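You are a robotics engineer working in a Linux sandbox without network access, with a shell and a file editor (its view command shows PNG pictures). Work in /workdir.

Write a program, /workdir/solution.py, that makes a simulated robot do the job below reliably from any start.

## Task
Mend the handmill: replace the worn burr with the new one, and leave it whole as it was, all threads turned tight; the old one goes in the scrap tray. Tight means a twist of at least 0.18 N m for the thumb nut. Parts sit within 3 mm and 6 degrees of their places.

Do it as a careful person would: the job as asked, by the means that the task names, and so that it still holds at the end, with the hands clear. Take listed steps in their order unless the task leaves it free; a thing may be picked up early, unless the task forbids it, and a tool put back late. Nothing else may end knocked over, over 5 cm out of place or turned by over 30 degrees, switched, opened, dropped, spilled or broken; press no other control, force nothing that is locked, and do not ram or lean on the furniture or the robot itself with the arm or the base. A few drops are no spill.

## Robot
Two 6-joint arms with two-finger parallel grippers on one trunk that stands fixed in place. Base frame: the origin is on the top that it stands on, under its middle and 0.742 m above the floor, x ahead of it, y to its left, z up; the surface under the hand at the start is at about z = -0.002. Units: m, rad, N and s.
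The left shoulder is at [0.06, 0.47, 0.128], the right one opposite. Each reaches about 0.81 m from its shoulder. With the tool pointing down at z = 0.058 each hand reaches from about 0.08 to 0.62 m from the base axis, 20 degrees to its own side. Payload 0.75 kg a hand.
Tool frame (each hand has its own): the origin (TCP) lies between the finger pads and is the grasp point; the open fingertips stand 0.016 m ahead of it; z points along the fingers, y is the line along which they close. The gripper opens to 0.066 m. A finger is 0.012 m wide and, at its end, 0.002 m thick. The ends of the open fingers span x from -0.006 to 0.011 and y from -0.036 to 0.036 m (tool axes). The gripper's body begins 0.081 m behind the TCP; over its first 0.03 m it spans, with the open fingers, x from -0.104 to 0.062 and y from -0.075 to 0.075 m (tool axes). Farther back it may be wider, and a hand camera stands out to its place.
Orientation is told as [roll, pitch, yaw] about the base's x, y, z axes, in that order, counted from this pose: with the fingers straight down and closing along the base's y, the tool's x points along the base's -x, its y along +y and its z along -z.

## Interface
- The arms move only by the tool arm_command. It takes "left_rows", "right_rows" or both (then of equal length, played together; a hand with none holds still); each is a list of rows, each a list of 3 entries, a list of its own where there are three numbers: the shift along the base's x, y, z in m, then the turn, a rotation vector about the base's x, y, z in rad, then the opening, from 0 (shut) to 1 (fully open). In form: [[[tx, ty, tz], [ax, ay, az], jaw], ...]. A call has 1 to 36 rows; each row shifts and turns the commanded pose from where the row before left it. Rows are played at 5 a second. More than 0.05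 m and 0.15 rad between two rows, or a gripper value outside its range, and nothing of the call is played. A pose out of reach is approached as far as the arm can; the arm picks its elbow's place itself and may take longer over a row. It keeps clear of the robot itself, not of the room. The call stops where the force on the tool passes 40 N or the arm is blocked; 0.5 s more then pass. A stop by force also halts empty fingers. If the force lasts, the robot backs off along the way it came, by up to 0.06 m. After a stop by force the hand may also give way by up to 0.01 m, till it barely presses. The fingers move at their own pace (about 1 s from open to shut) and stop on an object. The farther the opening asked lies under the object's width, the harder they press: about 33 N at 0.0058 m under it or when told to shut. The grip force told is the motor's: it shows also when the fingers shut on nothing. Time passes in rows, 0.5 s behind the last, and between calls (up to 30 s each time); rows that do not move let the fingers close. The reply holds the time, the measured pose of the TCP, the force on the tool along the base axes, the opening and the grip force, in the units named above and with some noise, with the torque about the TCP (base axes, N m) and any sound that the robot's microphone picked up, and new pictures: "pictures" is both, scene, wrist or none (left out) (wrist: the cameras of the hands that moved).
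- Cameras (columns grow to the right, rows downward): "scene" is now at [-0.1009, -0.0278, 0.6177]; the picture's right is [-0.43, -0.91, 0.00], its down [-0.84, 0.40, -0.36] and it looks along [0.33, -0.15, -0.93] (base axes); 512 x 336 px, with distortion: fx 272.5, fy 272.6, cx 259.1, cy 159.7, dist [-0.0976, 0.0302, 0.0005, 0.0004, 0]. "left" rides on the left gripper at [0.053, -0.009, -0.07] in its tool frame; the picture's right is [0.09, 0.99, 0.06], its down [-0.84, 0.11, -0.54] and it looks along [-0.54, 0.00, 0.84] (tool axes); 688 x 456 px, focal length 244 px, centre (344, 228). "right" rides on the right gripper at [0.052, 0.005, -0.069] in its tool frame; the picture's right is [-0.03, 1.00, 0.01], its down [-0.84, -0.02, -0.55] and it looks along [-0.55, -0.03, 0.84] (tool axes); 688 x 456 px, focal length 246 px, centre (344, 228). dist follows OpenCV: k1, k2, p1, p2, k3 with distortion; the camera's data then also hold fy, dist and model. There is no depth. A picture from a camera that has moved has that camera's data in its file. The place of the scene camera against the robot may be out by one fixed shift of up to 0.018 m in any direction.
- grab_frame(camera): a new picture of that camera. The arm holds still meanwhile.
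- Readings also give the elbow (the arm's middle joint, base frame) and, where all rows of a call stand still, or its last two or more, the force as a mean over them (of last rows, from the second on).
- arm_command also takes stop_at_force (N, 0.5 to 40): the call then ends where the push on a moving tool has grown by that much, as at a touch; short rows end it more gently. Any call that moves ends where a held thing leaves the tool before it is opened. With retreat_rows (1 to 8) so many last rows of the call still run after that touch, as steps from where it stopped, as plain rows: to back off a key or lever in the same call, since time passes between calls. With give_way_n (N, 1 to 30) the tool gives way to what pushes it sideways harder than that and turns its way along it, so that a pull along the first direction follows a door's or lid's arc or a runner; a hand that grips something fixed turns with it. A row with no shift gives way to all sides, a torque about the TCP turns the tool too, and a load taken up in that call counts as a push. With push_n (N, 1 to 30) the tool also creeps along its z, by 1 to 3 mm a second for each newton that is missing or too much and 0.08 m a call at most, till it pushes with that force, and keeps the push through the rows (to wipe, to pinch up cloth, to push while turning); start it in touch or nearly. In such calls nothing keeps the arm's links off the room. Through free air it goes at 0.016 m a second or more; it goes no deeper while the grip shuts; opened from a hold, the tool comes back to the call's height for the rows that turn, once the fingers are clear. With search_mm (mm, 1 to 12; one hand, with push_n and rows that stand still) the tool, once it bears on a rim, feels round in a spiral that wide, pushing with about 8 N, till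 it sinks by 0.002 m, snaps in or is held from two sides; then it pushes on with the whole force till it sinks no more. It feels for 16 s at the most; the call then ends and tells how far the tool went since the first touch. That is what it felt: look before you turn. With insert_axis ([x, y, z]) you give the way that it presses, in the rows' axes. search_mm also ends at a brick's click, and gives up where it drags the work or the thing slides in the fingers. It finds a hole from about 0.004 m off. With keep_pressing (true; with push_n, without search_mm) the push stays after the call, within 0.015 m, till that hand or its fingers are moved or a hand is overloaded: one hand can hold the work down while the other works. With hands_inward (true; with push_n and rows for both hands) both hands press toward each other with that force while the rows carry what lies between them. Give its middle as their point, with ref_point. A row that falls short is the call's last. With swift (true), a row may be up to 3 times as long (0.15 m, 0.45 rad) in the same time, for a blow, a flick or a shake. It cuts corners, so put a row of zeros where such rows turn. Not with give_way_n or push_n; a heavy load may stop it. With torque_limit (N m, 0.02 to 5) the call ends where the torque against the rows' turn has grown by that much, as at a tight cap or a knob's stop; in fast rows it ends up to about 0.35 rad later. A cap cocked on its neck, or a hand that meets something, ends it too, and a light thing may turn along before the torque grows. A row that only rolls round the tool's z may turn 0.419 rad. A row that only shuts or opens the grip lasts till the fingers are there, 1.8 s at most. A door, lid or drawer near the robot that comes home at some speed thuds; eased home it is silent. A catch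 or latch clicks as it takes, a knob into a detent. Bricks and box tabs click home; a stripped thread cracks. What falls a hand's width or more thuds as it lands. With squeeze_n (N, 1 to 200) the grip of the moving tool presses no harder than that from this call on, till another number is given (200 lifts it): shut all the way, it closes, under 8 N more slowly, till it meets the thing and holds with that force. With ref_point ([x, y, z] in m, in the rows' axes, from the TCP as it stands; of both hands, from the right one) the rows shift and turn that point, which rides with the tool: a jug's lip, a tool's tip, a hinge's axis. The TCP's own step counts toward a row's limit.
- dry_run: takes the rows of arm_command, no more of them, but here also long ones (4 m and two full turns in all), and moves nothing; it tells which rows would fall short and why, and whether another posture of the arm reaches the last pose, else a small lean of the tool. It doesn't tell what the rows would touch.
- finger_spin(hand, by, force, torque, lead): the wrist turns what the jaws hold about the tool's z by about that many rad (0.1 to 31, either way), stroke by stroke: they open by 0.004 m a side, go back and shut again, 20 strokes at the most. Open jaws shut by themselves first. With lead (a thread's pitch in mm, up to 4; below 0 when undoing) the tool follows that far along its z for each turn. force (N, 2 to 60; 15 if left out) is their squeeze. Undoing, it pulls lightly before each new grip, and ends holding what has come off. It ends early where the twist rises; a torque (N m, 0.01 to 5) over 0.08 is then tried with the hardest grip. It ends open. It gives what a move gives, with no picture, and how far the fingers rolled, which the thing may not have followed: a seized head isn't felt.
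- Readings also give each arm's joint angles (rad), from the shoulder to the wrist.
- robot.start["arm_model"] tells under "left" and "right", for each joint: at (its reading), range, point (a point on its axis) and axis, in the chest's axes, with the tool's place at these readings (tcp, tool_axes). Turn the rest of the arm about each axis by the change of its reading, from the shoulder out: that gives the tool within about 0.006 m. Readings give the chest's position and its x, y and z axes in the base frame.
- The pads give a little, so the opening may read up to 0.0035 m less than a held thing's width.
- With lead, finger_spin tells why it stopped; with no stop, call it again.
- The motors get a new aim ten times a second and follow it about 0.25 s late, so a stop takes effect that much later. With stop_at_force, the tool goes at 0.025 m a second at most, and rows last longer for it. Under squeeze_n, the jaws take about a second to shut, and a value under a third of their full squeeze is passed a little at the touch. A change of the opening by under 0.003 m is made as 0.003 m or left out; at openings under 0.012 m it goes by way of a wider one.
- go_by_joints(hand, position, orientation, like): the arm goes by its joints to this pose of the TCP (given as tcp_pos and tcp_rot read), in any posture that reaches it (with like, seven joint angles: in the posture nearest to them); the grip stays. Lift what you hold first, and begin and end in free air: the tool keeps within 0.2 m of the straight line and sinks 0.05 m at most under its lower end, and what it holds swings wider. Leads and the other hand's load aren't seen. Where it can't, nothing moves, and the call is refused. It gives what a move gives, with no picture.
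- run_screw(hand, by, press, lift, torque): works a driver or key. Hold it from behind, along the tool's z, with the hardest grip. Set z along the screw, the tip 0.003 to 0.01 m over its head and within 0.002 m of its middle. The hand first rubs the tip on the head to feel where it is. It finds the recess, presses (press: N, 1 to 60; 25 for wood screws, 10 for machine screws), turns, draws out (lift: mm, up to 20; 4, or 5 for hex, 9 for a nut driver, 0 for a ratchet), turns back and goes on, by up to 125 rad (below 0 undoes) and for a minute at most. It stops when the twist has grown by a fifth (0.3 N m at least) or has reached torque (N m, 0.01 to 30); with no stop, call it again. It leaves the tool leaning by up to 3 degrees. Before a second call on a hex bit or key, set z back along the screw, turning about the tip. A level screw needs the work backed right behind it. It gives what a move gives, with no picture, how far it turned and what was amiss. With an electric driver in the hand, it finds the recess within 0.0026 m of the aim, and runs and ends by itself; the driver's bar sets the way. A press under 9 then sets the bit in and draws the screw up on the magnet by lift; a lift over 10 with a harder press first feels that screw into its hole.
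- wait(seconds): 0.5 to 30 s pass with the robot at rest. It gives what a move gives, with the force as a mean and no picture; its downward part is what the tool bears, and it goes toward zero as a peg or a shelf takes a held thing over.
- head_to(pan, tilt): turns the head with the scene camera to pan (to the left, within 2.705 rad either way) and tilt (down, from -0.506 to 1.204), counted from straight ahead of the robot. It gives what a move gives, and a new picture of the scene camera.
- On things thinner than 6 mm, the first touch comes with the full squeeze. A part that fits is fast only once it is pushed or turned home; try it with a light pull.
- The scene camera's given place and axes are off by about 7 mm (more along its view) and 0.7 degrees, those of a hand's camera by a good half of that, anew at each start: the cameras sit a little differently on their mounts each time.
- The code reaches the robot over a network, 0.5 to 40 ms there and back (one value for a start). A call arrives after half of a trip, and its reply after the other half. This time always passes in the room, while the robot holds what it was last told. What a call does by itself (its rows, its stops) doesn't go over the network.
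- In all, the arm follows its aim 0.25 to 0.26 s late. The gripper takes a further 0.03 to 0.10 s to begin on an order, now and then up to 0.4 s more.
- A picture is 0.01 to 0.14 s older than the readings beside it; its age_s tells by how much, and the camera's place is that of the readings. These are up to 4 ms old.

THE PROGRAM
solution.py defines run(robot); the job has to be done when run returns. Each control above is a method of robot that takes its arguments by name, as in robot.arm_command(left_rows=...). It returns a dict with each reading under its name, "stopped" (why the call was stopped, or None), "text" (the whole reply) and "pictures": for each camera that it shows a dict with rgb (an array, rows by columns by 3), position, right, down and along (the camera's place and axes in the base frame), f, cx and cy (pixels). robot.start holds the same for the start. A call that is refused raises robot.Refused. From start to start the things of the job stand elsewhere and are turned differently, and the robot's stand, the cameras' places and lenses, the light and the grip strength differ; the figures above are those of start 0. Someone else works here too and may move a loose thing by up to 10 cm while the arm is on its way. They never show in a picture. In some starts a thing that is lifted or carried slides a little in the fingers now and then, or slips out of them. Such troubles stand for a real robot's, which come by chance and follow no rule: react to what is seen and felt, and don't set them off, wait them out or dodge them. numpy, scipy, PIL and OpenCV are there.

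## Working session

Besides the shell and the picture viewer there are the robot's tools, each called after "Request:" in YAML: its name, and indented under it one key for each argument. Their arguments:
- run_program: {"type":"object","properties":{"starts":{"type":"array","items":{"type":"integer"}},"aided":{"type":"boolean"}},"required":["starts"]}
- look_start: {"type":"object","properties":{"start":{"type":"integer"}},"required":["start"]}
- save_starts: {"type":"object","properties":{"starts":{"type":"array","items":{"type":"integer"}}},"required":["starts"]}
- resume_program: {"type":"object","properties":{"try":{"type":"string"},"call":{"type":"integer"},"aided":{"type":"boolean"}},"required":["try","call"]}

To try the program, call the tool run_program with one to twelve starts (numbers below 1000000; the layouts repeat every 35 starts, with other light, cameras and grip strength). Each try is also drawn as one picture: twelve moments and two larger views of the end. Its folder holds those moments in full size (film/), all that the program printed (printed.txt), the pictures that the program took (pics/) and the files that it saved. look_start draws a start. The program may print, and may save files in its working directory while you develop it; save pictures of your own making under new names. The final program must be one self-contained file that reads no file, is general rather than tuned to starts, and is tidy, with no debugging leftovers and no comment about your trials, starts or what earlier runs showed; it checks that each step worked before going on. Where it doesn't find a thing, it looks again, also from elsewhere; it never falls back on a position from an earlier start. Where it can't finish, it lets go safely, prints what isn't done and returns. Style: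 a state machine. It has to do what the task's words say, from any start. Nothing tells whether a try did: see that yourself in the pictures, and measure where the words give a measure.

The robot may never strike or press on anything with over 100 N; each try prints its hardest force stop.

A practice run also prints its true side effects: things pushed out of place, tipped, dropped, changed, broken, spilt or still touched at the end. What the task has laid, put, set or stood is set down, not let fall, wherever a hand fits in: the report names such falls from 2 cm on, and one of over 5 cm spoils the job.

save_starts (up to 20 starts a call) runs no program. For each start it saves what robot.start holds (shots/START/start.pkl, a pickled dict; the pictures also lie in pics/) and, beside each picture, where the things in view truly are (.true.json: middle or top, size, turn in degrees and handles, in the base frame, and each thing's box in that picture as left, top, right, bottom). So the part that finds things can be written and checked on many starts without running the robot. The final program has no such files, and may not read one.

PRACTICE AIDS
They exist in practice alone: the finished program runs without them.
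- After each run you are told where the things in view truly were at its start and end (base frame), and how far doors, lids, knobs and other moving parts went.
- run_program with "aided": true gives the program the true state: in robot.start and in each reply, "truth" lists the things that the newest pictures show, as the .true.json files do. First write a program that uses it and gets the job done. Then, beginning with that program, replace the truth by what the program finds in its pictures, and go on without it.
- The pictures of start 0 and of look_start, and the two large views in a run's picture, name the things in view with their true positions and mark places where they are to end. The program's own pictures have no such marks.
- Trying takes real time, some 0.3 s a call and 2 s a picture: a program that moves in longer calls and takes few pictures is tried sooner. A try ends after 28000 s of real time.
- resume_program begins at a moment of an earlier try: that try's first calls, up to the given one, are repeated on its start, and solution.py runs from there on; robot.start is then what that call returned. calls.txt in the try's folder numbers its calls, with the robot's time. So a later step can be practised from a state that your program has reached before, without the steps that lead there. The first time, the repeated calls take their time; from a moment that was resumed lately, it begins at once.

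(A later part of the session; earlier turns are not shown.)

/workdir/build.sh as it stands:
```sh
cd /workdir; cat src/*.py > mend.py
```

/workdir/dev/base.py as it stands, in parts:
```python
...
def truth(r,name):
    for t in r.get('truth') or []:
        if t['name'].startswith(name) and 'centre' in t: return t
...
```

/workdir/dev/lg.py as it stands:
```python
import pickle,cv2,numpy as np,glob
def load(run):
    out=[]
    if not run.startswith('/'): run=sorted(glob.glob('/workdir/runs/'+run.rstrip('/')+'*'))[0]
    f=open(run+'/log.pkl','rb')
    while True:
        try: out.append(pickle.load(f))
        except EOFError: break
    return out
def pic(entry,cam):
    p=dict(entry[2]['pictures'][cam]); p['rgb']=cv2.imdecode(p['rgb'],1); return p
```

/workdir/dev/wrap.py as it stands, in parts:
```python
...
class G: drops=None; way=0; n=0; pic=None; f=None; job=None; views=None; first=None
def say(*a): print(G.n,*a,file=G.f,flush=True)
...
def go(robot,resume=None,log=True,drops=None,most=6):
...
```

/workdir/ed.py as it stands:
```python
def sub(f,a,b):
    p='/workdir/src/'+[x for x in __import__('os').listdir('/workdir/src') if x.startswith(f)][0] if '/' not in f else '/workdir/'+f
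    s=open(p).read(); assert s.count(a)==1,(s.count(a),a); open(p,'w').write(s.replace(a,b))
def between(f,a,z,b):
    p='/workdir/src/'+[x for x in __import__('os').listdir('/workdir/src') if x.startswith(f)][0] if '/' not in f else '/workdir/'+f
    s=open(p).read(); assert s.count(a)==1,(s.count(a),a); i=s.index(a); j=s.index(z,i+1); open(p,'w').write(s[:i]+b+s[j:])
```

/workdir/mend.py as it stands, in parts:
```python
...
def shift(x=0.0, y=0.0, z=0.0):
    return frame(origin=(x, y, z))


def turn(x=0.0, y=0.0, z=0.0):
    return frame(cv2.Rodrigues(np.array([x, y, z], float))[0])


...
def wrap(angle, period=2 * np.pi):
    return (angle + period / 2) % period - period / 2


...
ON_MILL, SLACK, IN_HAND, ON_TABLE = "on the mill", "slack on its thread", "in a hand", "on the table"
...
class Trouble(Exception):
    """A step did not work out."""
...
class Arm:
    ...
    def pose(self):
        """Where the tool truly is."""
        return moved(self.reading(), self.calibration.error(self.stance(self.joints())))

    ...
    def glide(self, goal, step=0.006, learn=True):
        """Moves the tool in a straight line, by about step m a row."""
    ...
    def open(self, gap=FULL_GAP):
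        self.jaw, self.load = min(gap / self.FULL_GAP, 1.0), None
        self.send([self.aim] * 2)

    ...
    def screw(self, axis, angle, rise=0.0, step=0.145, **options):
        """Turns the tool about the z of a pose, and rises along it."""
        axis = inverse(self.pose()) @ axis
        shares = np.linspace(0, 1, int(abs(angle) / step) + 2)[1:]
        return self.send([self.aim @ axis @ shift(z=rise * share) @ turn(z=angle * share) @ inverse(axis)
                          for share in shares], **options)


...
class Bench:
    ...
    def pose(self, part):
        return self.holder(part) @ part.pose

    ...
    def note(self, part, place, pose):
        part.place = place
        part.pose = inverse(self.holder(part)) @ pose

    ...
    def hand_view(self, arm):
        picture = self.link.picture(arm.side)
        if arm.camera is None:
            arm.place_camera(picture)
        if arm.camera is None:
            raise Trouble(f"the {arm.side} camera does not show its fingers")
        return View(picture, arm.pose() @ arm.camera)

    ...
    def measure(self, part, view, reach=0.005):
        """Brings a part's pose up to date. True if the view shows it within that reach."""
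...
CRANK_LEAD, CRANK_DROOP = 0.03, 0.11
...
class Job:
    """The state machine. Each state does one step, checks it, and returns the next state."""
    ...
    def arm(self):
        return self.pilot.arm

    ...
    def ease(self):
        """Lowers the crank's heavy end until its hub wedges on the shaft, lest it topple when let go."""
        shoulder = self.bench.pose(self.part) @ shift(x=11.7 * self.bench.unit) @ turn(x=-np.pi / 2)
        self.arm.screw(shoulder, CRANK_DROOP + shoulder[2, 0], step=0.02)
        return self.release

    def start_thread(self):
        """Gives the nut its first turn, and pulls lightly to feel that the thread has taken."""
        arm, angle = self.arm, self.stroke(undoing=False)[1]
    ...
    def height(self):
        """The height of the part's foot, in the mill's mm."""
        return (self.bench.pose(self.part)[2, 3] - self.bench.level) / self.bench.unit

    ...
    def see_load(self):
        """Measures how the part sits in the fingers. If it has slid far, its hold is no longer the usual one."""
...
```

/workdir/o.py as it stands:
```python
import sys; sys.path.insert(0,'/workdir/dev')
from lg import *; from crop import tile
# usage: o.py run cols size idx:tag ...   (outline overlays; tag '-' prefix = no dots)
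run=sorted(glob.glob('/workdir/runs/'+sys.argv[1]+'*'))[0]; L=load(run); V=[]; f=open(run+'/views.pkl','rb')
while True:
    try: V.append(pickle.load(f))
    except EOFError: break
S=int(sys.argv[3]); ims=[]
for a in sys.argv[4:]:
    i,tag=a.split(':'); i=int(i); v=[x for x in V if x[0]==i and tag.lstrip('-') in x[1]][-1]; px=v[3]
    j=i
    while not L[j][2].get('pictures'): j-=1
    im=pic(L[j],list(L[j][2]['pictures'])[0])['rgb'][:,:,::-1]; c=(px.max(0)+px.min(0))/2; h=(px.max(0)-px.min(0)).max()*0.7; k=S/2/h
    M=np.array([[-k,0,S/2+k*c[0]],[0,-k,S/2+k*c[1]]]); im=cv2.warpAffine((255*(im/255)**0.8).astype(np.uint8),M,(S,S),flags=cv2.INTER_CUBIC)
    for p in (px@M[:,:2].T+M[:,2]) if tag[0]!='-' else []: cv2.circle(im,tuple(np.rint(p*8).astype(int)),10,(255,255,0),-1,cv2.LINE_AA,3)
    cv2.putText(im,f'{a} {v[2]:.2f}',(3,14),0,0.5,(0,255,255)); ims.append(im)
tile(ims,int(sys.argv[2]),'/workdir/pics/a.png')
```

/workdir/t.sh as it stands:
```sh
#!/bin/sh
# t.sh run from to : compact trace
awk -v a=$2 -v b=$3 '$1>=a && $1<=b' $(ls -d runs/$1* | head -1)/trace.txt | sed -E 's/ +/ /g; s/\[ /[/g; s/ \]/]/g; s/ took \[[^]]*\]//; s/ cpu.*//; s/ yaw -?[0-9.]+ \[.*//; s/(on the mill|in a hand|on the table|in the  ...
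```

```bash
cd /workdir; grep -A4 -E "EASE" runs/052_start119/trace.txt | grep -E "screw|push" | tr -s ' ' | cut -c1-140;  grep -A1 CHECK runs/052_start119/trace.txt | grep crank.on | tr -s ' ' | cut -c1-170; grep -E "^[0-9]+ [A-Z]" runs/052_start119/trace.txt | awk '{printf "%s:%s ",$1,$2}' | cut -c1-600; python3 o.py 052_start119 3 420 6:-crank 11:-crank 14:-crank
```

```text
2 screw False q6 -0.284 twist -0.05 gap 0.0123 [ 27. -0.3 -11.5] [-1.4 4.7 -1.2]
3 push [ 1. 2. -0.2 0. 0.1 -0.1] F [ 0.2 -0.9 -1.7] h 159.2
38 screw False q6 -0.341 twist -0.04 gap 0.0123 [ 23.1 0.1 -16.9] [-0.9 4. 4.3]
39 push [ 2.2 1.2 4.5 0.1 -0. -0. ] F [ 1.3 -2.8 3.9] h 162.5
75 screw False q6 -0.300 twist 0.01 gap 0.0123 [ 25.2 -0.4 -14.6] [-0.7 5.4 0.9]
76 push [ 0. 0. -0. -0.1 -0.1 -0. ] F [-0.4 1.5 -1.3] h 162.6
112 screw False q6 -0.296 twist -0.01 gap 0.0123 [ 24.8 -0.2 -15.4] [-1.4 4.6 3.7]
113 push [-0. -0. -0. 0. -0. 0.] F [ 1. -3.3 1.6] h 162.1
151 screw False q6 -0.298 twist 0.02 gap 0.0123 [ 26.5 0.1 -14.9] [-0.5 4.9 1.5]
152 push [ 2. 1. -0.3 -0.1 0.3 -0. ] F [-0.2 1.9 -2.3] h 162.4
191 screw False q6 -0.292 twist -0.05 gap 0.0123 [ 25.4 0.2 -14.9] [-0.5 4.3 2.9]
192 push [ 2. 1. -0.3 -0. -0. -0. ] F [ 1.7 -2.9 3.4] h 162.2
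226 screw False q6 -0.290 twist -0.06 gap 0.0123 [ 26.5 0.1 -16.4] [-0.8 3.6 1. ]
227 push [-0. -0. 0. 0. -0. 0.] F [ 0.3 1.9 -1.9] h 162.6
6 crank on the mill q0.78 d [136.8 7.9 19.1 -0.5 -0.6 7.4] [-1.1 -0.1 4.9] r[-0.5 14.5 2. ] ERR [-0.9 0.4 0.3] yaw -1 tilt 15/15
42 crank on the mill q0.80 d [ 5.6 -8.5 4. -0.2 0.7 0.5] [-0.2 -0.2 1.2] r[0.4 6. 2.1] ERR [-0.4 -0.3 1. ] yaw -1 tilt 6/6
79 crank on the mill q0.80 d [ 5.6 -2. 3.7 0.2 1.4 0.5] [-1.2 0.4 1.4] r[-0. 6.4 1.9] ERR [-0.7 -0.5 0.8] yaw -1 tilt 6/6
116 crank on the mill q0.80 d [3.4 5.4 7. 0.1 1.7 0.9] [-1. 0.5 1.3] r[-0. 6.3 2. ] ERR [-0.6 0.4 0.9] yaw -1 tilt 6/6
155 crank on the mill q0.81 d [6.5 2.1 5. 0.3 1.9 0.6] [-1.2 0.2 1.3] r[-0.1 6.3 1.8] ERR [-1.1 -0.5 0.8] yaw -1 tilt 6/6
195 crank on the mill q0.78 d [11.8 4. 5.8 -0.3 1.1 0.7] [-0.3 -0.2 1.3] r[0.2 6.3 2. ] ERR [-0.4 -0.3 0.7] yaw -1 tilt 6/6
230 crank on the mill q0.81 d [1.3 3.8 4.1 0.3 1.6 0.2] [-1. 0.3 1.1] r[-0.1 6.1 2. ] ERR [-0.8 0.4 0.7] yaw -1 tilt 6/6
0:ALIGN 1:EASE 2:RELEASE 5:CHECK 6:RECOVER 8:APPROACH 11:TAKE 19:LIFT 22:MOUNT 36:ALIGN 37:EASE 38:RELEASE 41:CHECK 42:CHOOSE 42:APPROACH 47:TAKE 52:LIFT 55:MOUNT 72:ALIGN 74:EASE 75:RELEASE 78:CHECK 79:CHOOSE 79:APPROACH 84:TAKE 90:LIFT 94:MOUNT 110:ALIGN 111:EASE 112:RELEASE 115:CHECK 116:CHOOSE 116:APPROACH 121:TAKE 126:LIFT 130:MOUNT 149:ALIGN 150:EASE 151:RELEASE 154:CHECK 155:CHOOSE 155:APPROACH 160:TAKE 165:LIFT 169:MOUNT 189:ALIGN 190:EASE 191:RELEASE 194:CHECK 195:CHOOSE 195:APPROACH 200:TAKE 205:LIFT 209:MOUNT 223:ALIGN 225:EASE 226:RELEASE 229:CHECK 230:END 
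```

View /workdir/pics/a.png

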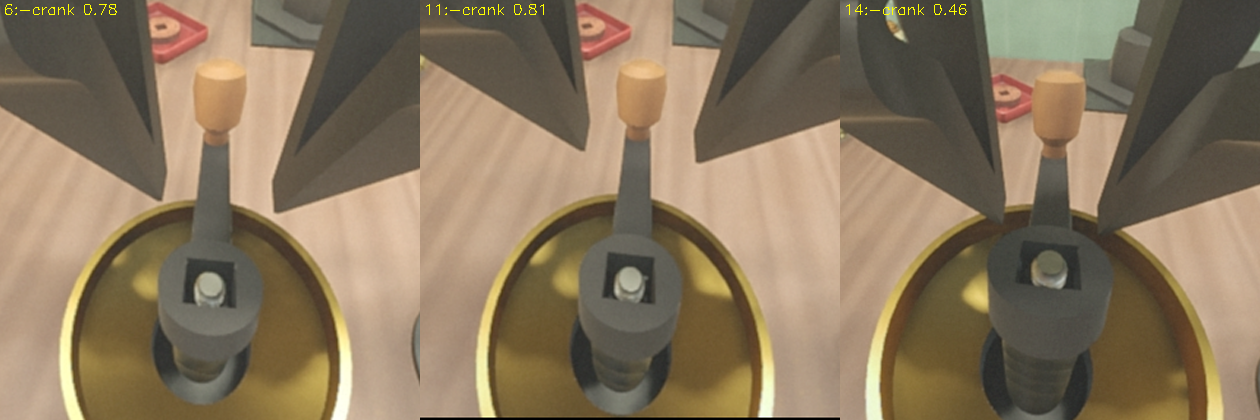

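```bash
cd /workdir; cat > solution.py <<'E'
import sys; sys.path.insert(0,'/workdir/dev')
import wrap, numpy as np
from mend import Job, ON_MILL, shift, turn
def run(robot):
    def show(s,tag):
        wrap.say(tag); p=s.part; keep=p.pose; s.bench.measure(p,s.bench.hand_view(s.arm),0.008); wrap.say('   h',round(s.height(),1),wrap.truth(wrap.G.pic,'crank')); p.pose=keep
    def ease(s):
        show(s,'before')
        for i in range(4):
            s.arm.screw(s.bench.pose(s.part)@shift(x=.0117)@turn(x=-np.pi/2),0.028,step=0.02); show(s,'eased')
        s.arm.glide(s.arm.pose(),learn=False); show(s,'glided')
        s.bench.note(s.part,ON_MILL,s.bench.pose(s.part)); s.arm.open(0.03); show(s,'opened')
    Job.ease=ease
    wrap.go(robot,resume=('042_start119',417))
E
```

```text
(no output)
```

Request:
resume_program:
  try: "042_start119"
  call: 417
  aided: true

```text
start 119: the program ran to its end; ended at 749 s after 14 calls; force stops 0; side effects: the hand isn't clear of quern runner; picture: runs/053_start119/film.png
truly, at the start (base frame, m): new burr middle [0.084, -0.1, 0.001], turned 2.0 degrees; runner with its shaft middle [0.196, 0.029, 0.124], turned -90.0 degrees; brass hopper middle [0.196, 0.029, 0.105], turned -90.0 degrees; crank middle [0.196, -0.011, 0.176], turned -90.0 degrees; thumb nut middle [0.196, 0.029, 0.175], turned 11.0 degrees; scrap tray top [0.297, -0.369, -0.001], turned 142.0 degrees; leaflet middle [0.449, 0.345, 0.131], turned -76.0 degrees; sealed herb jar middle [0.529, -0.237, 0.065], turned -150.0 degrees; scrap tray middle [0.297, -0.369, 0.005], turned 142.0 degrees; sealed herb jar middle [0.578, -0.339, 0.065], turned -85.0 degrees; sealed herb jar middle [0.552, -0.454, 0.065], turned -57.0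 degrees
truly, at the end (base frame, m): runner with its shaft middle [0.196, 0.03, 0.124], turned -88.0 degrees; brass hopper middle [0.197, 0.03, 0.105], turned -90.0 degrees; crank middle [0.198, -0.014, 0.171], turned -88.0 degrees; thumb nut middle [0.208, 0.219, 0.003], turned -17.0 degrees; worn burr middle [0.295, -0.371, 0.005], turned 121.0 degrees; scrap tray top [0.297, -0.369, -0.001], turned 142.0 degrees; scrap tray middle [0.297, -0.369, 0.005], turned 142.0 degrees; sealed herb jar middle [0.529, -0.237, 0.065], turned -150.0 degrees; leaflet middle [0.449, 0.345, 0.131], turned -76.0 degrees; sealed herb jar middle [0.552, -0.454, 0.065], turned -57.0 degrees
```

```bash
cd /workdir; cat $(ls -d runs/*_start119 | tail -1)/trace.txt | tr -s ' ' | cut -c1-190; ./t.sh 040_start110 392 412 | cut -c1-170
```

```text
0 ALIGN crank clock 740.0 cpu 1 wall 0
1 screw False q6 -0.302 twist -0.10 gap 0.0123 [26. 0. -8.7] [-0.1 -0.5 0.9]
1 before
2 crank in a hand q0.79 d [ 6.3 0.2 -0.3 -0. 0.3 0.5] [30.8 0.1 11.2] r[-180. -11.8 -179.7] ERR [-0.7 0.1 0.4] yaw -1 tilt 0/0
2 h 162.3 {'name': 'crank', 'centre': [0.197, -0.01, 0.177], 'size': [0.108, 0.029, 0.044], 'yaw': -89.0, 'tilt': 0, 'foot_top_z': [0.155, 0.199]}
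3 screw False q6 -0.298 twist -0.08 gap 0.0123 [26.1 -0.1 -9.2] [-1.2 2.4 0.5]
3 eased
4 crank in a hand q0.75 d [121.7 31. 13.2 -0.4 -0.1 10. ] [28.7 -0.2 1.9] r[178.5 -18.4 179.6] ERR [-0.7 -0.5 0.8] yaw -1 tilt 8/9
4 h 171.5 {'name': 'crank', 'centre': [0.198, -0.012, 0.18], 'size': [0.108, 0.029, 0.044], 'yaw': -88.0, 'tilt': 9, 'foot_top_z': [0.15, 0.21]}
5 screw False q6 -0.292 twist -0.05 gap 0.0123 [26.4 0. -9.1] [-0.7 2.1 -1. ]
5 eased
6 crank in a hand q0.75 d [121.3 29.7 13.5 -0.4 -0.4 10. ] [28.7 -0.2 1.9] r[178.5 -18.4 179.7] ERR [-1. -1. 0.7] yaw -1 tilt 10/10
6 h 171.6 {'name': 'crank', 'centre': [0.198, -0.012, 0.179], 'size': [0.108, 0.029, 0.044], 'yaw': -88.0, 'tilt': 10, 'foot_top_z': [0.148, 0.21]}
7 screw False q6 -0.283 twist -0.05 gap 0.0123 [ 26.6 0. -11.1] [-0.7 3.2 -2.2]
7 eased
8 crank in a hand q0.81 d [124.5 26.6 13.1 -0.3 -0.7 10.2] [28.8 -0.1 1.7] r[178.7 -18.6 179.7] ERR [-0.8 -0.5 0.4] yaw -1 tilt 12/12
8 h 169.9 {'name': 'crank', 'centre': [0.198, -0.013, 0.176], 'size': [0.108, 0.029, 0.044], 'yaw': -88.0, 'tilt': 12, 'foot_top_z': [0.143, 0.209]}
9 screw False q6 -0.282 twist -0.08 gap 0.0123 [ 26.9 -0.1 -11.3] [-1.7 3.8 -2.3]
9 eased
10 crank in a hand q0.80 d [124.8 26.2 13.6 -0.2 -0.9 10.2] [28.8 -0.1 1.6] r[178.6 -18.6 179.8] ERR [-0.8 -0.8 1. ] yaw -1 tilt 14/14
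10 h 169.8 {'name': 'crank', 'centre': [0.198, -0.013, 0.174], 'size': [0.108, 0.029, 0.044], 'yaw': -88.0, 'tilt': 14, 'foot_top_z': [0.14, 0.209]}
11 push [ 0. 0. 0. 0. -0. -0.1] F [ 1. -5. 0.2] h 159.3
11 glided
12 crank in a hand q0.79 d [124.3 27.5 13.7 -0.3 -0.9 10.1] [28.8 -0.1 1.7] r[178.5 -18.6 179.8] ERR [-0.8 -0.8 0.9] yaw -1 tilt 14/14
12 h 169.6 {'name': 'crank', 'centre': [0.198, -0.013, 0.174], 'size': [0.108, 0.029, 0.044], 'yaw': -88.0, 'tilt': 14, 'foot_top_z': [0.14, 0.209]}
13 opened
14 crank on the mill q0.79 d [145.1 11.4 17.8 -0.4 -0.5 7.7] [-1.2 -0.2 5.3] r[-0.6 14.8 2. ] ERR [-1. 0.5 0.5] yaw -1 tilt 15/15
14 h 167.1 {'name': 'crank', 'centre': [0.198, -0.014, 0.171], 'size': [0.108, 0.029, 0.044], 'yaw': -88.0, 'tilt': 15, 'foot_top_z': [0.136, 0.206]}
14 END cpu 5 wall 26
392 push [2.7 1.6 8.4 0.3 -0.6 1.3] F [0.9 -1. 2.] h 172.4
394 settle 2 [-0.3 1.8 2.9 -0.5 -0.6 -1.2]
395 crank q0.75 d [2. 0.2 -0.1 0. 0. 0.1] [30.5 0.1 11.6] r[-179.8 -11.3 179.9] ERR [0.1 0.4 0.] yaw 0 tilt 0/0
395 slide crank [-3.6 -1.9 -0.5 1.6 0.2 3.3]
401 settle 6 [-0.7 -2.7 0.2 0.4 -0.1 -0.4]
402 push [-5.4 0.5 4.2 0.1 -1.3 5.2] F [0.4 1.2 5.6] h 166.1
403 ALIGN crank clock 730.7
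403 RELEASE crank clock 730.7
404 push [3.1 1.8 -0.4 -0.4 0.5 -0.2] F [-0.1 2.5 -2.7] h 159.9
406 CHECK crank clock 734.7
407 crank q0.81 d [218.5 -14.3 -4.7 0.1 1. 6.1] [-1.1 -0.3 4.4] r[0.2 12.7 1.4] ERR [-0.2 0.4 -0.2] yaw -1 tilt 13/13
407 RECOVER crank clock 734.7
409 push [3.2 3.5 -2.4 -1.3 0.6 -0.4] F [-0.5 0.3 -3.5] h 166.2
409 APPROACH crank clock 738.9
412 crank q0.83 d [1.7 -1.9 0.3 -0. -0.2 0.2] [-0.9 -0.3 4.6] r[0.3 12.8 1.5] ERR [-0.2 0.2 -0.1] yaw -0 tilt 13/13
412 TAKE crank clock 741.1
```

```bash
cd /workdir; python3 - <<'E'
import sys; sys.path.insert(0,'/workdir')
from ed import *
sub('f','''        self.arm.screw(shoulder, CRANK_DROOP + shoulder[2, 0], step=0.02)
''','''        self.arm.screw(shoulder, CRANK_DROOP + shoulder[2, 0], step=0.02)
        self.see_load()
        if self.height() > self.part.seat + 4:
            raise Trouble("the crank does not sit on the shaft")
''')
E
sh build.sh; cat > solution.py <<'E'
import sys; sys.path.insert(0,'/workdir/dev')
import wrap
from mend import Job, ON_MILL
def run(robot):
    left=[3]; old=Job.choose
    def choose(s):
        left[0]-=1
        if not left[0]: return None
        s.moves.insert(0,(s.bench.crank,ON_MILL)); old(s); return s.approach
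    Job.choose=choose
    wrap.go(robot,resume=('042_start119',417) if robot.start['clock']>735 else ('040_start110',403,'align'))
E
```

```text
(no output)
```

Request:
resume_program:
  try: "042_start119"
  call: 417
  aided: true

```text
start 119: the program ran to its end; ended at 920 s after 153 calls; force stops 2, the hardest at 51 N; side effects: the hand isn't clear of quern crank; picture: runs/054_start119/film.png
truly, at the start (base frame, m): new burr middle [0.084, -0.1, 0.001], turned 2.0 degrees; runner with its shaft middle [0.196, 0.029, 0.124], turned -90.0 degrees; brass hopper middle [0.196, 0.029, 0.105], turned -90.0 degrees; crank middle [0.196, -0.011, 0.176], turned -90.0 degrees; thumb nut middle [0.196, 0.029, 0.175], turned 11.0 degrees; scrap tray top [0.297, -0.369, -0.001], turned 142.0 degrees; leaflet middle [0.449, 0.345, 0.131], turned -76.0 degrees; sealed herb jar middle [0.529, -0.237, 0.065], turned -150.0 degrees; scrap tray middle [0.297, -0.369, 0.005], turned 142.0 degrees; sealed herb jar middle [0.578, -0.339, 0.065], turned -85.0 degrees; sealed herb jar middle [0.552, -0.454, 0.065], turned -57.0 degrees
truly, at the end (base frame, m): runner with its shaft middle [0.196, 0.03, 0.124], turned -88.0 degrees; brass hopper middle [0.196, 0.029, 0.105], turned -88.0 degrees; crank middle [0.198, -0.012, 0.174], turned -88.0 degrees; thumb nut middle [0.208, 0.219, 0.003], turned -17.0 degrees; worn burr middle [0.295, -0.371, 0.005], turned 121.0 degrees; scrap tray top [0.297, -0.369, -0.001], turned 142.0 degrees; scrap tray middle [0.297, -0.369, 0.005], turned 142.0 degrees; sealed herb jar middle [0.529, -0.237, 0.065], turned -150.0 degrees; leaflet middle [0.449, 0.345, 0.131], turned -76.0 degrees; sealed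 herb jar middle [0.552, -0.454, 0.065], turned -57.0 degrees
Trouble: the crank does not sit on the shaft.
Trouble: the crank has slid in the fingers.
Trouble: the left arm was held up: stopped in row 5 (left hand): the force on the tool passed its limit at 51 N (the readings are from after the stop); the commanded pose is now the measured one.
Trouble: the left arm was held up: stopped in row 5 (left hand): the force on the tool passed its limit at 48 N (the readings are from after the stop); the commanded pose is now the measured one.
```

Request:
resume_program:
  try: "040_start110"
  call: 403
  aided: true

```text
start 110: the program ran to its end; ended at 850 s after 100 calls; force stops 0; side effects: none; picture: runs/055_start110/film.png
truly, at the start (base frame, m): new burr middle [0.148, -0.167, 0.005], turned 56.0 degrees; runner with its shaft middle [0.2, 0.046, 0.127], turned -94.0 degrees; brass hopper middle [0.2, 0.046, 0.108], turned -94.0 degrees; crank middle [0.197, 0.007, 0.179], turned -94.0 degrees; thumb nut middle [0.2, 0.046, 0.176], turned -94.0 degrees; scrap tray top [0.076, -0.285, 0.003], turned -89.0 degrees; sealed herb jar middle [0.527, -0.231, 0.07], turned -117.0 degrees; leaflet middle [0.469, 0.243, 0.14], turned -77.0 degrees; sealed herb jar middle [0.51, -0.351, 0.07], turned -49.0 degrees; scrap tray middle [0.076, -0.285, 0.01], turned -89.0 degrees; sealed herb jar middle [0.508, -0.472, 0.07], turned -106.0 degrees
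truly, at the end (base frame, m): runner with its shaft middle [0.2, 0.045, 0.127], turned -92.0 degrees; brass hopper middle [0.199, 0.044, 0.108], turned -98.0 degrees; crank middle [0.198, 0.005, 0.175], turned -92.0 degrees; thumb nut middle [0.121, 0.17, 0.007], turned 158.0 degrees; worn burr middle [0.077, -0.284, 0.009], turned 46.0 degrees; scrap tray top [0.076, -0.285, 0.003], turned -89.0 degrees; leaflet middle [0.469, 0.243, 0.14], turned -77.0 degrees; scrap tray middle [0.076, -0.285, 0.01], turned -89.0 degrees; sealed herb jar middle [0.51, -0.351, 0.07], turned -49.0 degrees; sealed herb jar middle [0.508, -0.472, 0.07], turned -106.0 degrees; sealed herb jar middle [0.527, -0.231, 0.07], turned -117.0 degrees
Trouble: the crank does not sit on the shaft.
```

```bash
cd /workdir; for r in runs/054_* runs/055_*; do grep -A4 -E "EASE" $r/trace.txt | grep -E "EASE|in a hand" | tr -s ' ' | sed -E 's/ clock.*//' | cut -c1-150;  grep -A1 CHECK $r/trace.txt | grep crank.on | tr -s ' ' | cut -c1-170; grep -E "^[0-9]+ [A-Z]" $r/trace.txt | awk '{printf "%s:%s ",$1,$2}' | cut -c1-300; echo; done
```

```text
1 EASE crank
3 crank in a hand q0.80 d [117.4 -0. 16.3 -0.4 -1. 8.9] [28.8 -0.3 2.9] r[-179.8 -18.1 179.3] ERR [-0.3 -0.8 0.7] yaw -1 tilt 13/13
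23 EASE crank
25 crank in a hand q0.73 d [15.5 -3.5 -0.3 -0.1 0.4 0.9] [28.7 -0.2 2.5] r[-179.8 -18.8 179.6] ERR [-0.3 -0.5 1.2] yaw -1 tilt 7/7
25 RELEASE crank
72 RELEASE crank
114 EASE crank
116 crank in a hand q0.85 d [17.9 -3.5 -7.1 0.1 0.2 0.9] [29.4 0.2 11.2] r[-180. -12.4 -179.6] ERR [-0.4 -0.1 0.6] yaw -1 tilt 7/7
116 RELEASE crank
147 EASE crank
149 crank in a hand q0.75 d [16.4 32.2 3. 0. 0.4 5. ] [27.9 -0. -0.2] r[ 178.3 -18.4 -180. ] ERR [-0.7 -0. 0.5] yaw -1 tilt 8/8
149 RELEASE crank
29 crank on the mill q0.81 d [-7.2 -1.3 -1.6 -0. 1.3 -0.7] [-1. 0.2 1.1] r[0.3 6.2 1.6] ERR [-0.3 0.4 0.7] yaw -1 tilt 6/6
120 crank on the mill q0.81 d [-13.2 -5.5 2.5 -0. 1.6 -0.1] [-1.3 0.3 1.5] r[0.6 6.4 1.3] ERR [-0.5 -0.4 1. ] yaw -1 tilt 6/6
153 crank on the mill q0.80 d [-0.1 -8.6 2.7 0.1 0.3 -0. ] [-1.2 -0.3 2.6] r[-1.7 7.3 2.2] ERR [-0.6 0.3 0.4] yaw -1 tilt 7/8
0:ALIGN 1:EASE 3:RECOVER 3:LIFT 7:MOUNT 21:ALIGN 23:EASE 25:RELEASE 28:CHECK 29:CHOOSE 29:APPROACH 34:TAKE 42:LIFT 45:RECOVER 45:LIFT 48:PARK 55:RECOVER 55:LIFT 58:PARK 63:RECOVER 63:LIFT 66:PARK 72:RELEASE 75:SEEK 77:APPROACH 80:TAKE 89:LIFT 92:MOUNT 113:ALIGN 114:EASE 116:RELEASE 119:CHECK 120:CHO

0 EASE crank
2 crank in a hand q0.82 d [130.2 -11.6 -1.3 0.1 0.3 4.4] [30.4 0.1 7.2] r[-179.4 -18.8 179.9] ERR [ 0. -0.1 -0.2] yaw -0 tilt 13/13
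21 EASE crank
23 crank in a hand q0.80 d [ 1.4 -2. -4.8 0.2 0.3 0.5] [30.3 0.3 7.3] r[-179.6 -18.5 -179.7] ERR [0. 0.6 0.6] yaw -1 tilt 6/6
23 RELEASE crank
58 EASE crank
60 crank in a hand q0.77 d [-0.2 3.9 2.9 -0. 0.2 0.3] [30.1 0.1 5.6] r[179.9 -17.2 179.8] ERR [ 0.4 -0. 0.5] yaw -0 tilt 6/6
60 RELEASE crank
94 EASE crank
96 crank in a hand q0.75 d [ 5.3 -3.8 2.1 -0. 0.3 0.6] [29.4 0.1 5.1] r[-179.8 -17.5 179.9] ERR [-0.4 0.5 0.4] yaw -0 tilt 6/6
96 RELEASE crank
27 crank on the mill q0.80 d [ 3.2 -1.6 -1.2 -0.1 1.1 -0.2] [-1.1 -0.1 1.1] r[0.1 6.3 1.4] ERR [0.1 0.1 0.2] yaw -1 tilt 6/6
64 crank on the mill q0.83 d [ 9. 4.4 1.3 -0.3 0.1 0.2] [-0. 0.2 1.2] r[-0.2 6.3 1.7] ERR [-0.4 -0.1 0.3] yaw -0 tilt 6/6
100 crank on the mill q0.82 d [ 1.4 3. 0.2 0.4 0.2 -0.3] [-0.3 -0. 1.1] r[0.5 6.2 1.8] ERR [0.2 0.3 0.2] yaw -0 tilt 6/6
0:ALIGN 0:EASE 2:RECOVER 2:LIFT 5:MOUNT 21:ALIGN 21:EASE 23:RELEASE 26:CHECK 27:CHOOSE 27:APPROACH 32:TAKE 37:LIFT 41:MOUNT 58:ALIGN 58:EASE 60:RELEASE 63:CHECK 64:CHOOSE 64:APPROACH 69:TAKE 76:LIFT 80:MOUNT 94:ALIGN 94:EASE 96:RELEASE 99:CHECK 100:END 
```

```bash
cd /workdir && wc -l src/*.py mend.py && cat src/d_arm.py
```

```text
   265 src/a_geom.py
   118 src/b_parts.py
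   256 src/c_view.py
   302 src/d_arm.py
   580 src/e_bench.py
   521 src/f_job.py
  2042 mend.py
  4084 total
# ---------------------------------------------------------------------------- the arms

class Link:
    """The robot, and its newest readings."""

    def __init__(self, robot):
        self.robot, self.readings = robot, robot.start

    def call(self, control, **arguments):
        try:
            reply = getattr(self.robot, control)(**arguments)
        except self.robot.Refused as refusal:
            raise Trouble(f"the robot refused {control}: {refusal}") from refusal
        if "left_tcp_pos" in reply:
            self.readings = reply
        return reply

    def picture(self, camera):
        return self.call("grab_frame", camera=camera)["pictures"][camera]


class Chain:
    """The six joints of an arm."""

    JOINTS = [0, 1, 3, 4, 5, 6]

    def __init__(self, start, side):
        model = start["arm_model"][side]
        chest = frame(squared_up(start["chest axes"]), start["chest position"])
        self.at, self.limits, points, axes = (np.array(model[key], float)[self.JOINTS]
                                              for key in ("at", "range", "point", "axis"))
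        self.points = apply(chest, points)
        self.axes = axes / norm(axes, axis=1, keepdims=True) @ chest[:3, :3].T
        self.tool = chest @ frame(squared_up(model["tool_axes"]), model["tcp"])
        self.limits += [0.07, -0.07]
        self.limits[2, 0], self.limits[3], self.limits[4, 0] = 0.45, (-1.6, 1.6), 0.25

    def forward(self, q):
        """The tool's pose, and how it turns and shifts with each joint."""
        pose, axes, points = np.eye(4), [], []
        for axis, point, angle in zip(self.axes, self.points, q - self.at):
            axes.append(pose[:3, :3] @ axis)
            points.append(apply(pose, point))
            swing = cv2.Rodrigues(axis * angle)[0]
            pose = pose @ frame(swing, point - swing @ point)
        pose = pose @ self.tool
        return pose, np.hstack([axes, np.cross(axes, pose[:3, 3] - points)]).T

    def bearing(self, point):
        return np.arctan2(point[1] - self.points[0, 1], point[0] - self.points[0, 0])

    def solve(self, pose, near=None):
        """Joint angles that give the pose, whatever their limits, or None."""
        if near is None:
            bearing = self.bearing(apply(pose, [0, 0, -0.2]))
            roll, sense = wrap(bearing - np.arctan2(-pose[0, 1], pose[1, 1])), self.axes[0, 2]
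            near = [sense * bearing, 0.2, 1.6, 0, 1.2, sense * roll]
        q = np.array(near, float)
        for _ in range(25):
            reached, slopes = self.forward(q)
            miss = offset(pose, reached)
            if norm(miss) < 2e-5:
                return q
            step = np.linalg.solve(slopes.T @ slopes + 1e-6 * np.eye(6), slopes.T @ miss)
            q += step / max(1, 2 * abs(step).max())
        return None

    def slack(self, q):
        return np.minimum(q - self.limits[:, 0], self.limits[:, 1] - q).min()

    def allows(self, q, slack=0.0):
        return q is not None and self.slack(q) > slack

    def error_modes(self, q):
        """Ways in which the tool may lie off its reading: stand, joint zeros and sag."""
        pose, slopes = self.forward(q)
        lever = pose[:3, 3] - self.points[1]
        return np.hstack([0.005 * np.hstack([np.eye(3), np.cross(np.eye(3), lever)]).T,
                          0.003 * np.eye(6)[:, 3:], 0.03 * slopes, 0.03 * slopes[:, 1:5] * slopes[5, 1:5]])


Stance = namedtuple("Stance", "side load q modes")
Sighting = namedtuple("Sighting", "stance reading mount eye noise")


class Calibration:
    """The mill's pose and size and the errors of the arms' readings, learnt together from
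    every sighting of the mill by Gaussian process regression."""

    MILL_SPREAD = np.array([0.03, 0.03, 0.03, 0.15, 0.05])
    LOCAL_SPREAD = np.array([0.003] * 3 + [0.0007] * 3)

    def __init__(self):
        self.start_at(frame())

    def start_at(self, mill):
        self.mill, self.unit = mill, MM
        self.sightings, self.weights, self.change = [], [], np.zeros(5)

    def likeness(self, a, b):
        if a.side != b.side:
            return np.zeros((6, 6))
        near = np.exp(-2 * norm(a.q - b.q) ** 2) * (1 if a.load is b.load else 0.3)
        return a.modes @ b.modes.T + np.diag(near * self.LOCAL_SPREAD ** 2)

    def error(self, stance):
        return sum((self.likeness(stance, seen.stance) @ weight
                    for seen, weight in zip(self.sightings, self.weights)), np.zeros(6))

    def add(self, arm, eye, weight):
        """Takes in that the arm's camera was found at a pose in the mill's frame."""
        noise = np.linalg.inv(weight / 2 + np.eye(6)) + np.diag([0.001 ** 2] * 3 + [0.0002 ** 2] * 3)
        self.sightings = self.sightings[:40] + self.sightings[40:][-40:]
        self.sightings.append(Sighting(arm.stance(arm.joints()), arm.reading(), arm.camera,
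                                       frame(eye[:3, :3], eye[:3, 3] / self.unit), noise))
        joint = np.block([[self.likeness(a.stance, b.stance) + (a is b) * a.noise
                           for b in self.sightings] for a in self.sightings])
        for _ in range(2):
            errors, levers = map(np.concatenate, zip(*map(self.shown_error, self.sightings)))
            spread = levers * self.MILL_SPREAD
            weights = np.linalg.solve(joint + spread @ spread.T, errors - levers @ self.change)
            change = -self.MILL_SPREAD * (spread.T @ weights)
            x, y, z, yaw, growth = change - self.change
            self.mill, self.unit = moved(self.mill, np.array([0, 0, yaw, x, y, z])), self.unit * np.exp(growth)
            self.weights, self.change = weights.reshape(-1, 6), change

    def shown_error(self, seen):
        """The error of the reading that a sighting shows, and how it hangs on the mill's
        place, heading and size."""
        eye = self.mill @ frame(seen.eye[:3, :3], seen.eye[:3, 3] * self.unit)
        tool = eye @ inverse(seen.mount)
        return offset(tool, seen.reading), np.c_[
            np.eye(6)[:, 3:], np.r_[0, 0, 1, np.cross([0, 0, 1], (tool - self.mill)[:3, 3])],
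            np.r_[0, 0, 0, (eye - self.mill)[:3, 3]]]


class Arm:
    """One arm. Its joints are soft and stick, so each is aimed a little beyond its goal: by the
    friction's play in the way it has to go, and by a bias that is learnt from where it ends."""

    FULL_GAP = 0.066
    PLAY = np.array([0.004, 0.009, 0.004, 0.0015, 0.0015, 0.002])

    def __init__(self, link, side, calibration):
        self.link, self.side, self.calibration = link, side, calibration
        self.chain = Chain(link.robot.start, side)
        self.aim = self.reading()
        self.bias = np.array([0, -0.008, -0.01, 0, 0.004, 0])
        self.jaw = 1.0
        self.load = None
        self.camera = None
        self.place_camera(link.robot.start["pictures"][side])

    def tells(self, what):
        return np.array(self.link.readings[f"{self.side}_{what}"], float)

    def reading(self):
        return frame(Rotation.from_euler("xyz", self.tells("tcp_rot")).as_matrix() @ DOWN,
                     self.tells("tcp_pos"))

    def gap(self):
        return float(self.tells("finger_gap"))

    def twist(self):
        """The torque with which the tool turns what it holds about its z."""
        return -self.tells("moment") @ self.reading()[:3, 2]

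    def borne(self):
        """Whether the tool is pushed up by more than the joints' friction could feign."""
        return self.tells("ft_force")[2] > 12

    def joints(self):
        told = self.tells("joint angles")[Chain.JOINTS]
        fine = self.chain.solve(self.reading(), told)
        return told if fine is None else fine

    def stance(self, q):
        return Stance(self.side, self.load, q, self.chain.error_modes(q))

    def pose(self):
        """Where the tool truly is."""
        return moved(self.reading(), self.calibration.error(self.stance(self.joints())))

    def posture(self, pose, near=None):
        """Joint readings at which the tool truly is at the pose, or None."""
        q = self.chain.solve(pose) if near is None else near
        for _ in range(3):
            if q is not None:
                q = self.chain.solve(moved(pose, -self.calibration.error(self.stance(q))), q)
        return q if self.chain.allows(q) else None

    def place_camera(self, picture):
        """Finds the camera's pose on the tool from the open fingers in its picture."""
        view = View(picture, inverse(self.reading()) @ camera_pose(picture))
        aside = span(0.009, MM)
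        poses = variations(frame(), view.pose, 0, 0, 0, aside, aside, span(0.01, 2 * MM))
        fit = view.fit(Body(placed(FingerEdges(self.FULL_GAP))), frame(), view.pose,
                       [0.009] * 3 + [0.005] * 3, poses)
        if fit.quality > 0.6:
            self.camera = inverse(fit.pose) @ view.pose

    def send(self, poses, swing=0.148, **options):
        """Plays tool poses as rows that turn by swing at most. True if a stop that was asked for ended them."""
        aims = []
        for start, end in zip([self.aim] + poses, poses):
            whole = offset(end, start)
            count = int(max(norm(whole[:3]) / swing, norm(whole[3:]) / 0.04)) + 1
            aims += [moved(start, whole * (row + 1) / count) for row in range(count)]
        for first in range(0, len(aims), 36):
            batch = aims[first:first + 36]
            steps = [offset(end, start) for start, end in zip([self.aim] + batch, batch)]
            rows = [[step[3:].tolist(), step[:3].tolist(), float(self.jaw)] for step in steps]
            reply = self.link.call("arm_command", **{f"{self.side}_rows": rows}, **options)
            why = reply["stopped"] or ("out of reach" if "out of reach" in reply["text"] else "")
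            self.aim = self.reading() if why else batch[-1]
            if self.load and ("left the tool" in why or self.gap() < 0.1 * MM * self.load.hold.width):
                raise Slipped(f"the {self.load.name} slipped out of the fingers")
            if why and "asked" not in why:
                raise Hindered(f"the {self.side} arm was held up: {why}")
            if why:
                return True
        return False

    def drive(self, path, learn=True):
        """Leads the joints along a path."""
        ways = np.clip((path[-1] - self.joints()) / 0.0015, -1, 1)
        aims = np.array(path) + self.bias + self.PLAY * ways
        self.send([self.chain.forward(q)[0] for q in aims])
        if learn and not self.borne():
            miss = np.clip(path[-1] - self.joints(), -0.03, 0.03)
            self.bias = np.clip(self.bias + miss * np.clip(abs(miss) / 0.01, 0.3, 0.8), -0.07, 0.07)

    def glide(self, goal, step=0.006, learn=True):
        """Moves the tool in a straight line, by about step m a row."""
        start, q = self.reading(), self.joints()
        last = self.posture(goal, q)
        if last is None:
            raise Hindered(f"the {self.side} arm cannot reach there")
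        whole = offset(self.chain.forward(last)[0], start)
        count = int(max(norm(whole[3:]) / step, norm(whole[:3]) / 0.06)) + 2
        path = [self.chain.solve(moved(start, whole * share), q + share * (last - q))
                for share in np.arange(1, count + 1) / count]
        self.drive([q for q in path if q is not None], learn)

    def settle(self, goal, within=1.2 * MM, height=1.7 * MM):
        """Glides until the tool, or the foot of what it holds, is that near to its goal."""
        point = self.load.pose if self.load else frame()
        for _ in range(7):
            self.glide(goal)
            miss = offset(goal @ point, self.pose() @ point)
            if self.borne() or norm(miss[3:] / [within, within, height]) < 1 and norm(miss[:3]) < 0.015:
                return

    def touch_down(self, start, reach=0.06):
        """Lowers the tool in small steps from a pose until something holds it back, and eases off."""
        self.settle(start, height=2.5 * MM)
        for depth in np.arange(0.005, reach, 0.0025):
            self.glide(shift(z=-depth) @ start, 0.003, learn=False)
            if self.borne() or self.pose()[2, 3] > start[2, 3] - depth + 0.005:
                return self.glide(self.pose(), learn=False)
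        raise Trouble(f"the {self.side} hand feels nothing under it")

    def pull(self):
        """Pulls up, a little more each time, until what the fingers grip either follows or clearly holds
        the hand back. True if it follows; else the hand goes down again."""
        low = self.pose()
        for rise in 0.011, 0.016, 0.021:
            self.glide(shift(z=rise) @ low, learn=False)
            if self.pose()[2, 3] > low[2, 3] + 0.007:
                return True
            if self.tells("ft_force")[2] < -10:
                break
        self.glide(low, learn=False)
        return False

    def wiggle(self, goal):
        """Presses the load toward a goal of the tool, circling and twisting less and less."""
        foot, q = goal @ self.load.pose, self.joints()
        path = [self.posture(moved(foot, share * np.array([0, 0, 0.06 * np.sin(0.7 * row), 0.004 * np.cos(row),
                                                           0.004 * np.sin(row), 0])) @ inverse(self.load.pose), q)
                for row, share in enumerate(np.linspace(1, 0, 20))]
        self.drive([q for q in path if q is not None], learn=False)

    def open(self, gap=FULL_GAP):
        self.jaw, self.load = min(gap / self.FULL_GAP, 1.0), None
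        self.send([self.aim] * 2)

    def shut(self):
        self.jaw = 0.0
        self.send([self.aim] * 2)

    def roll(self, angle):
        self.send([self.aim @ turn(z=angle / 2), self.aim @ turn(z=angle)], swing=0.405)

    def screw(self, axis, angle, rise=0.0, step=0.145, **options):
        """Turns the tool about the z of a pose, and rises along it."""
        axis = inverse(self.pose()) @ axis
        shares = np.linspace(0, 1, int(abs(angle) / step) + 2)[1:]
        return self.send([self.aim @ axis @ shift(z=rise * share) @ turn(z=angle * share) @ inverse(axis)
                          for share in shares], **options)
```

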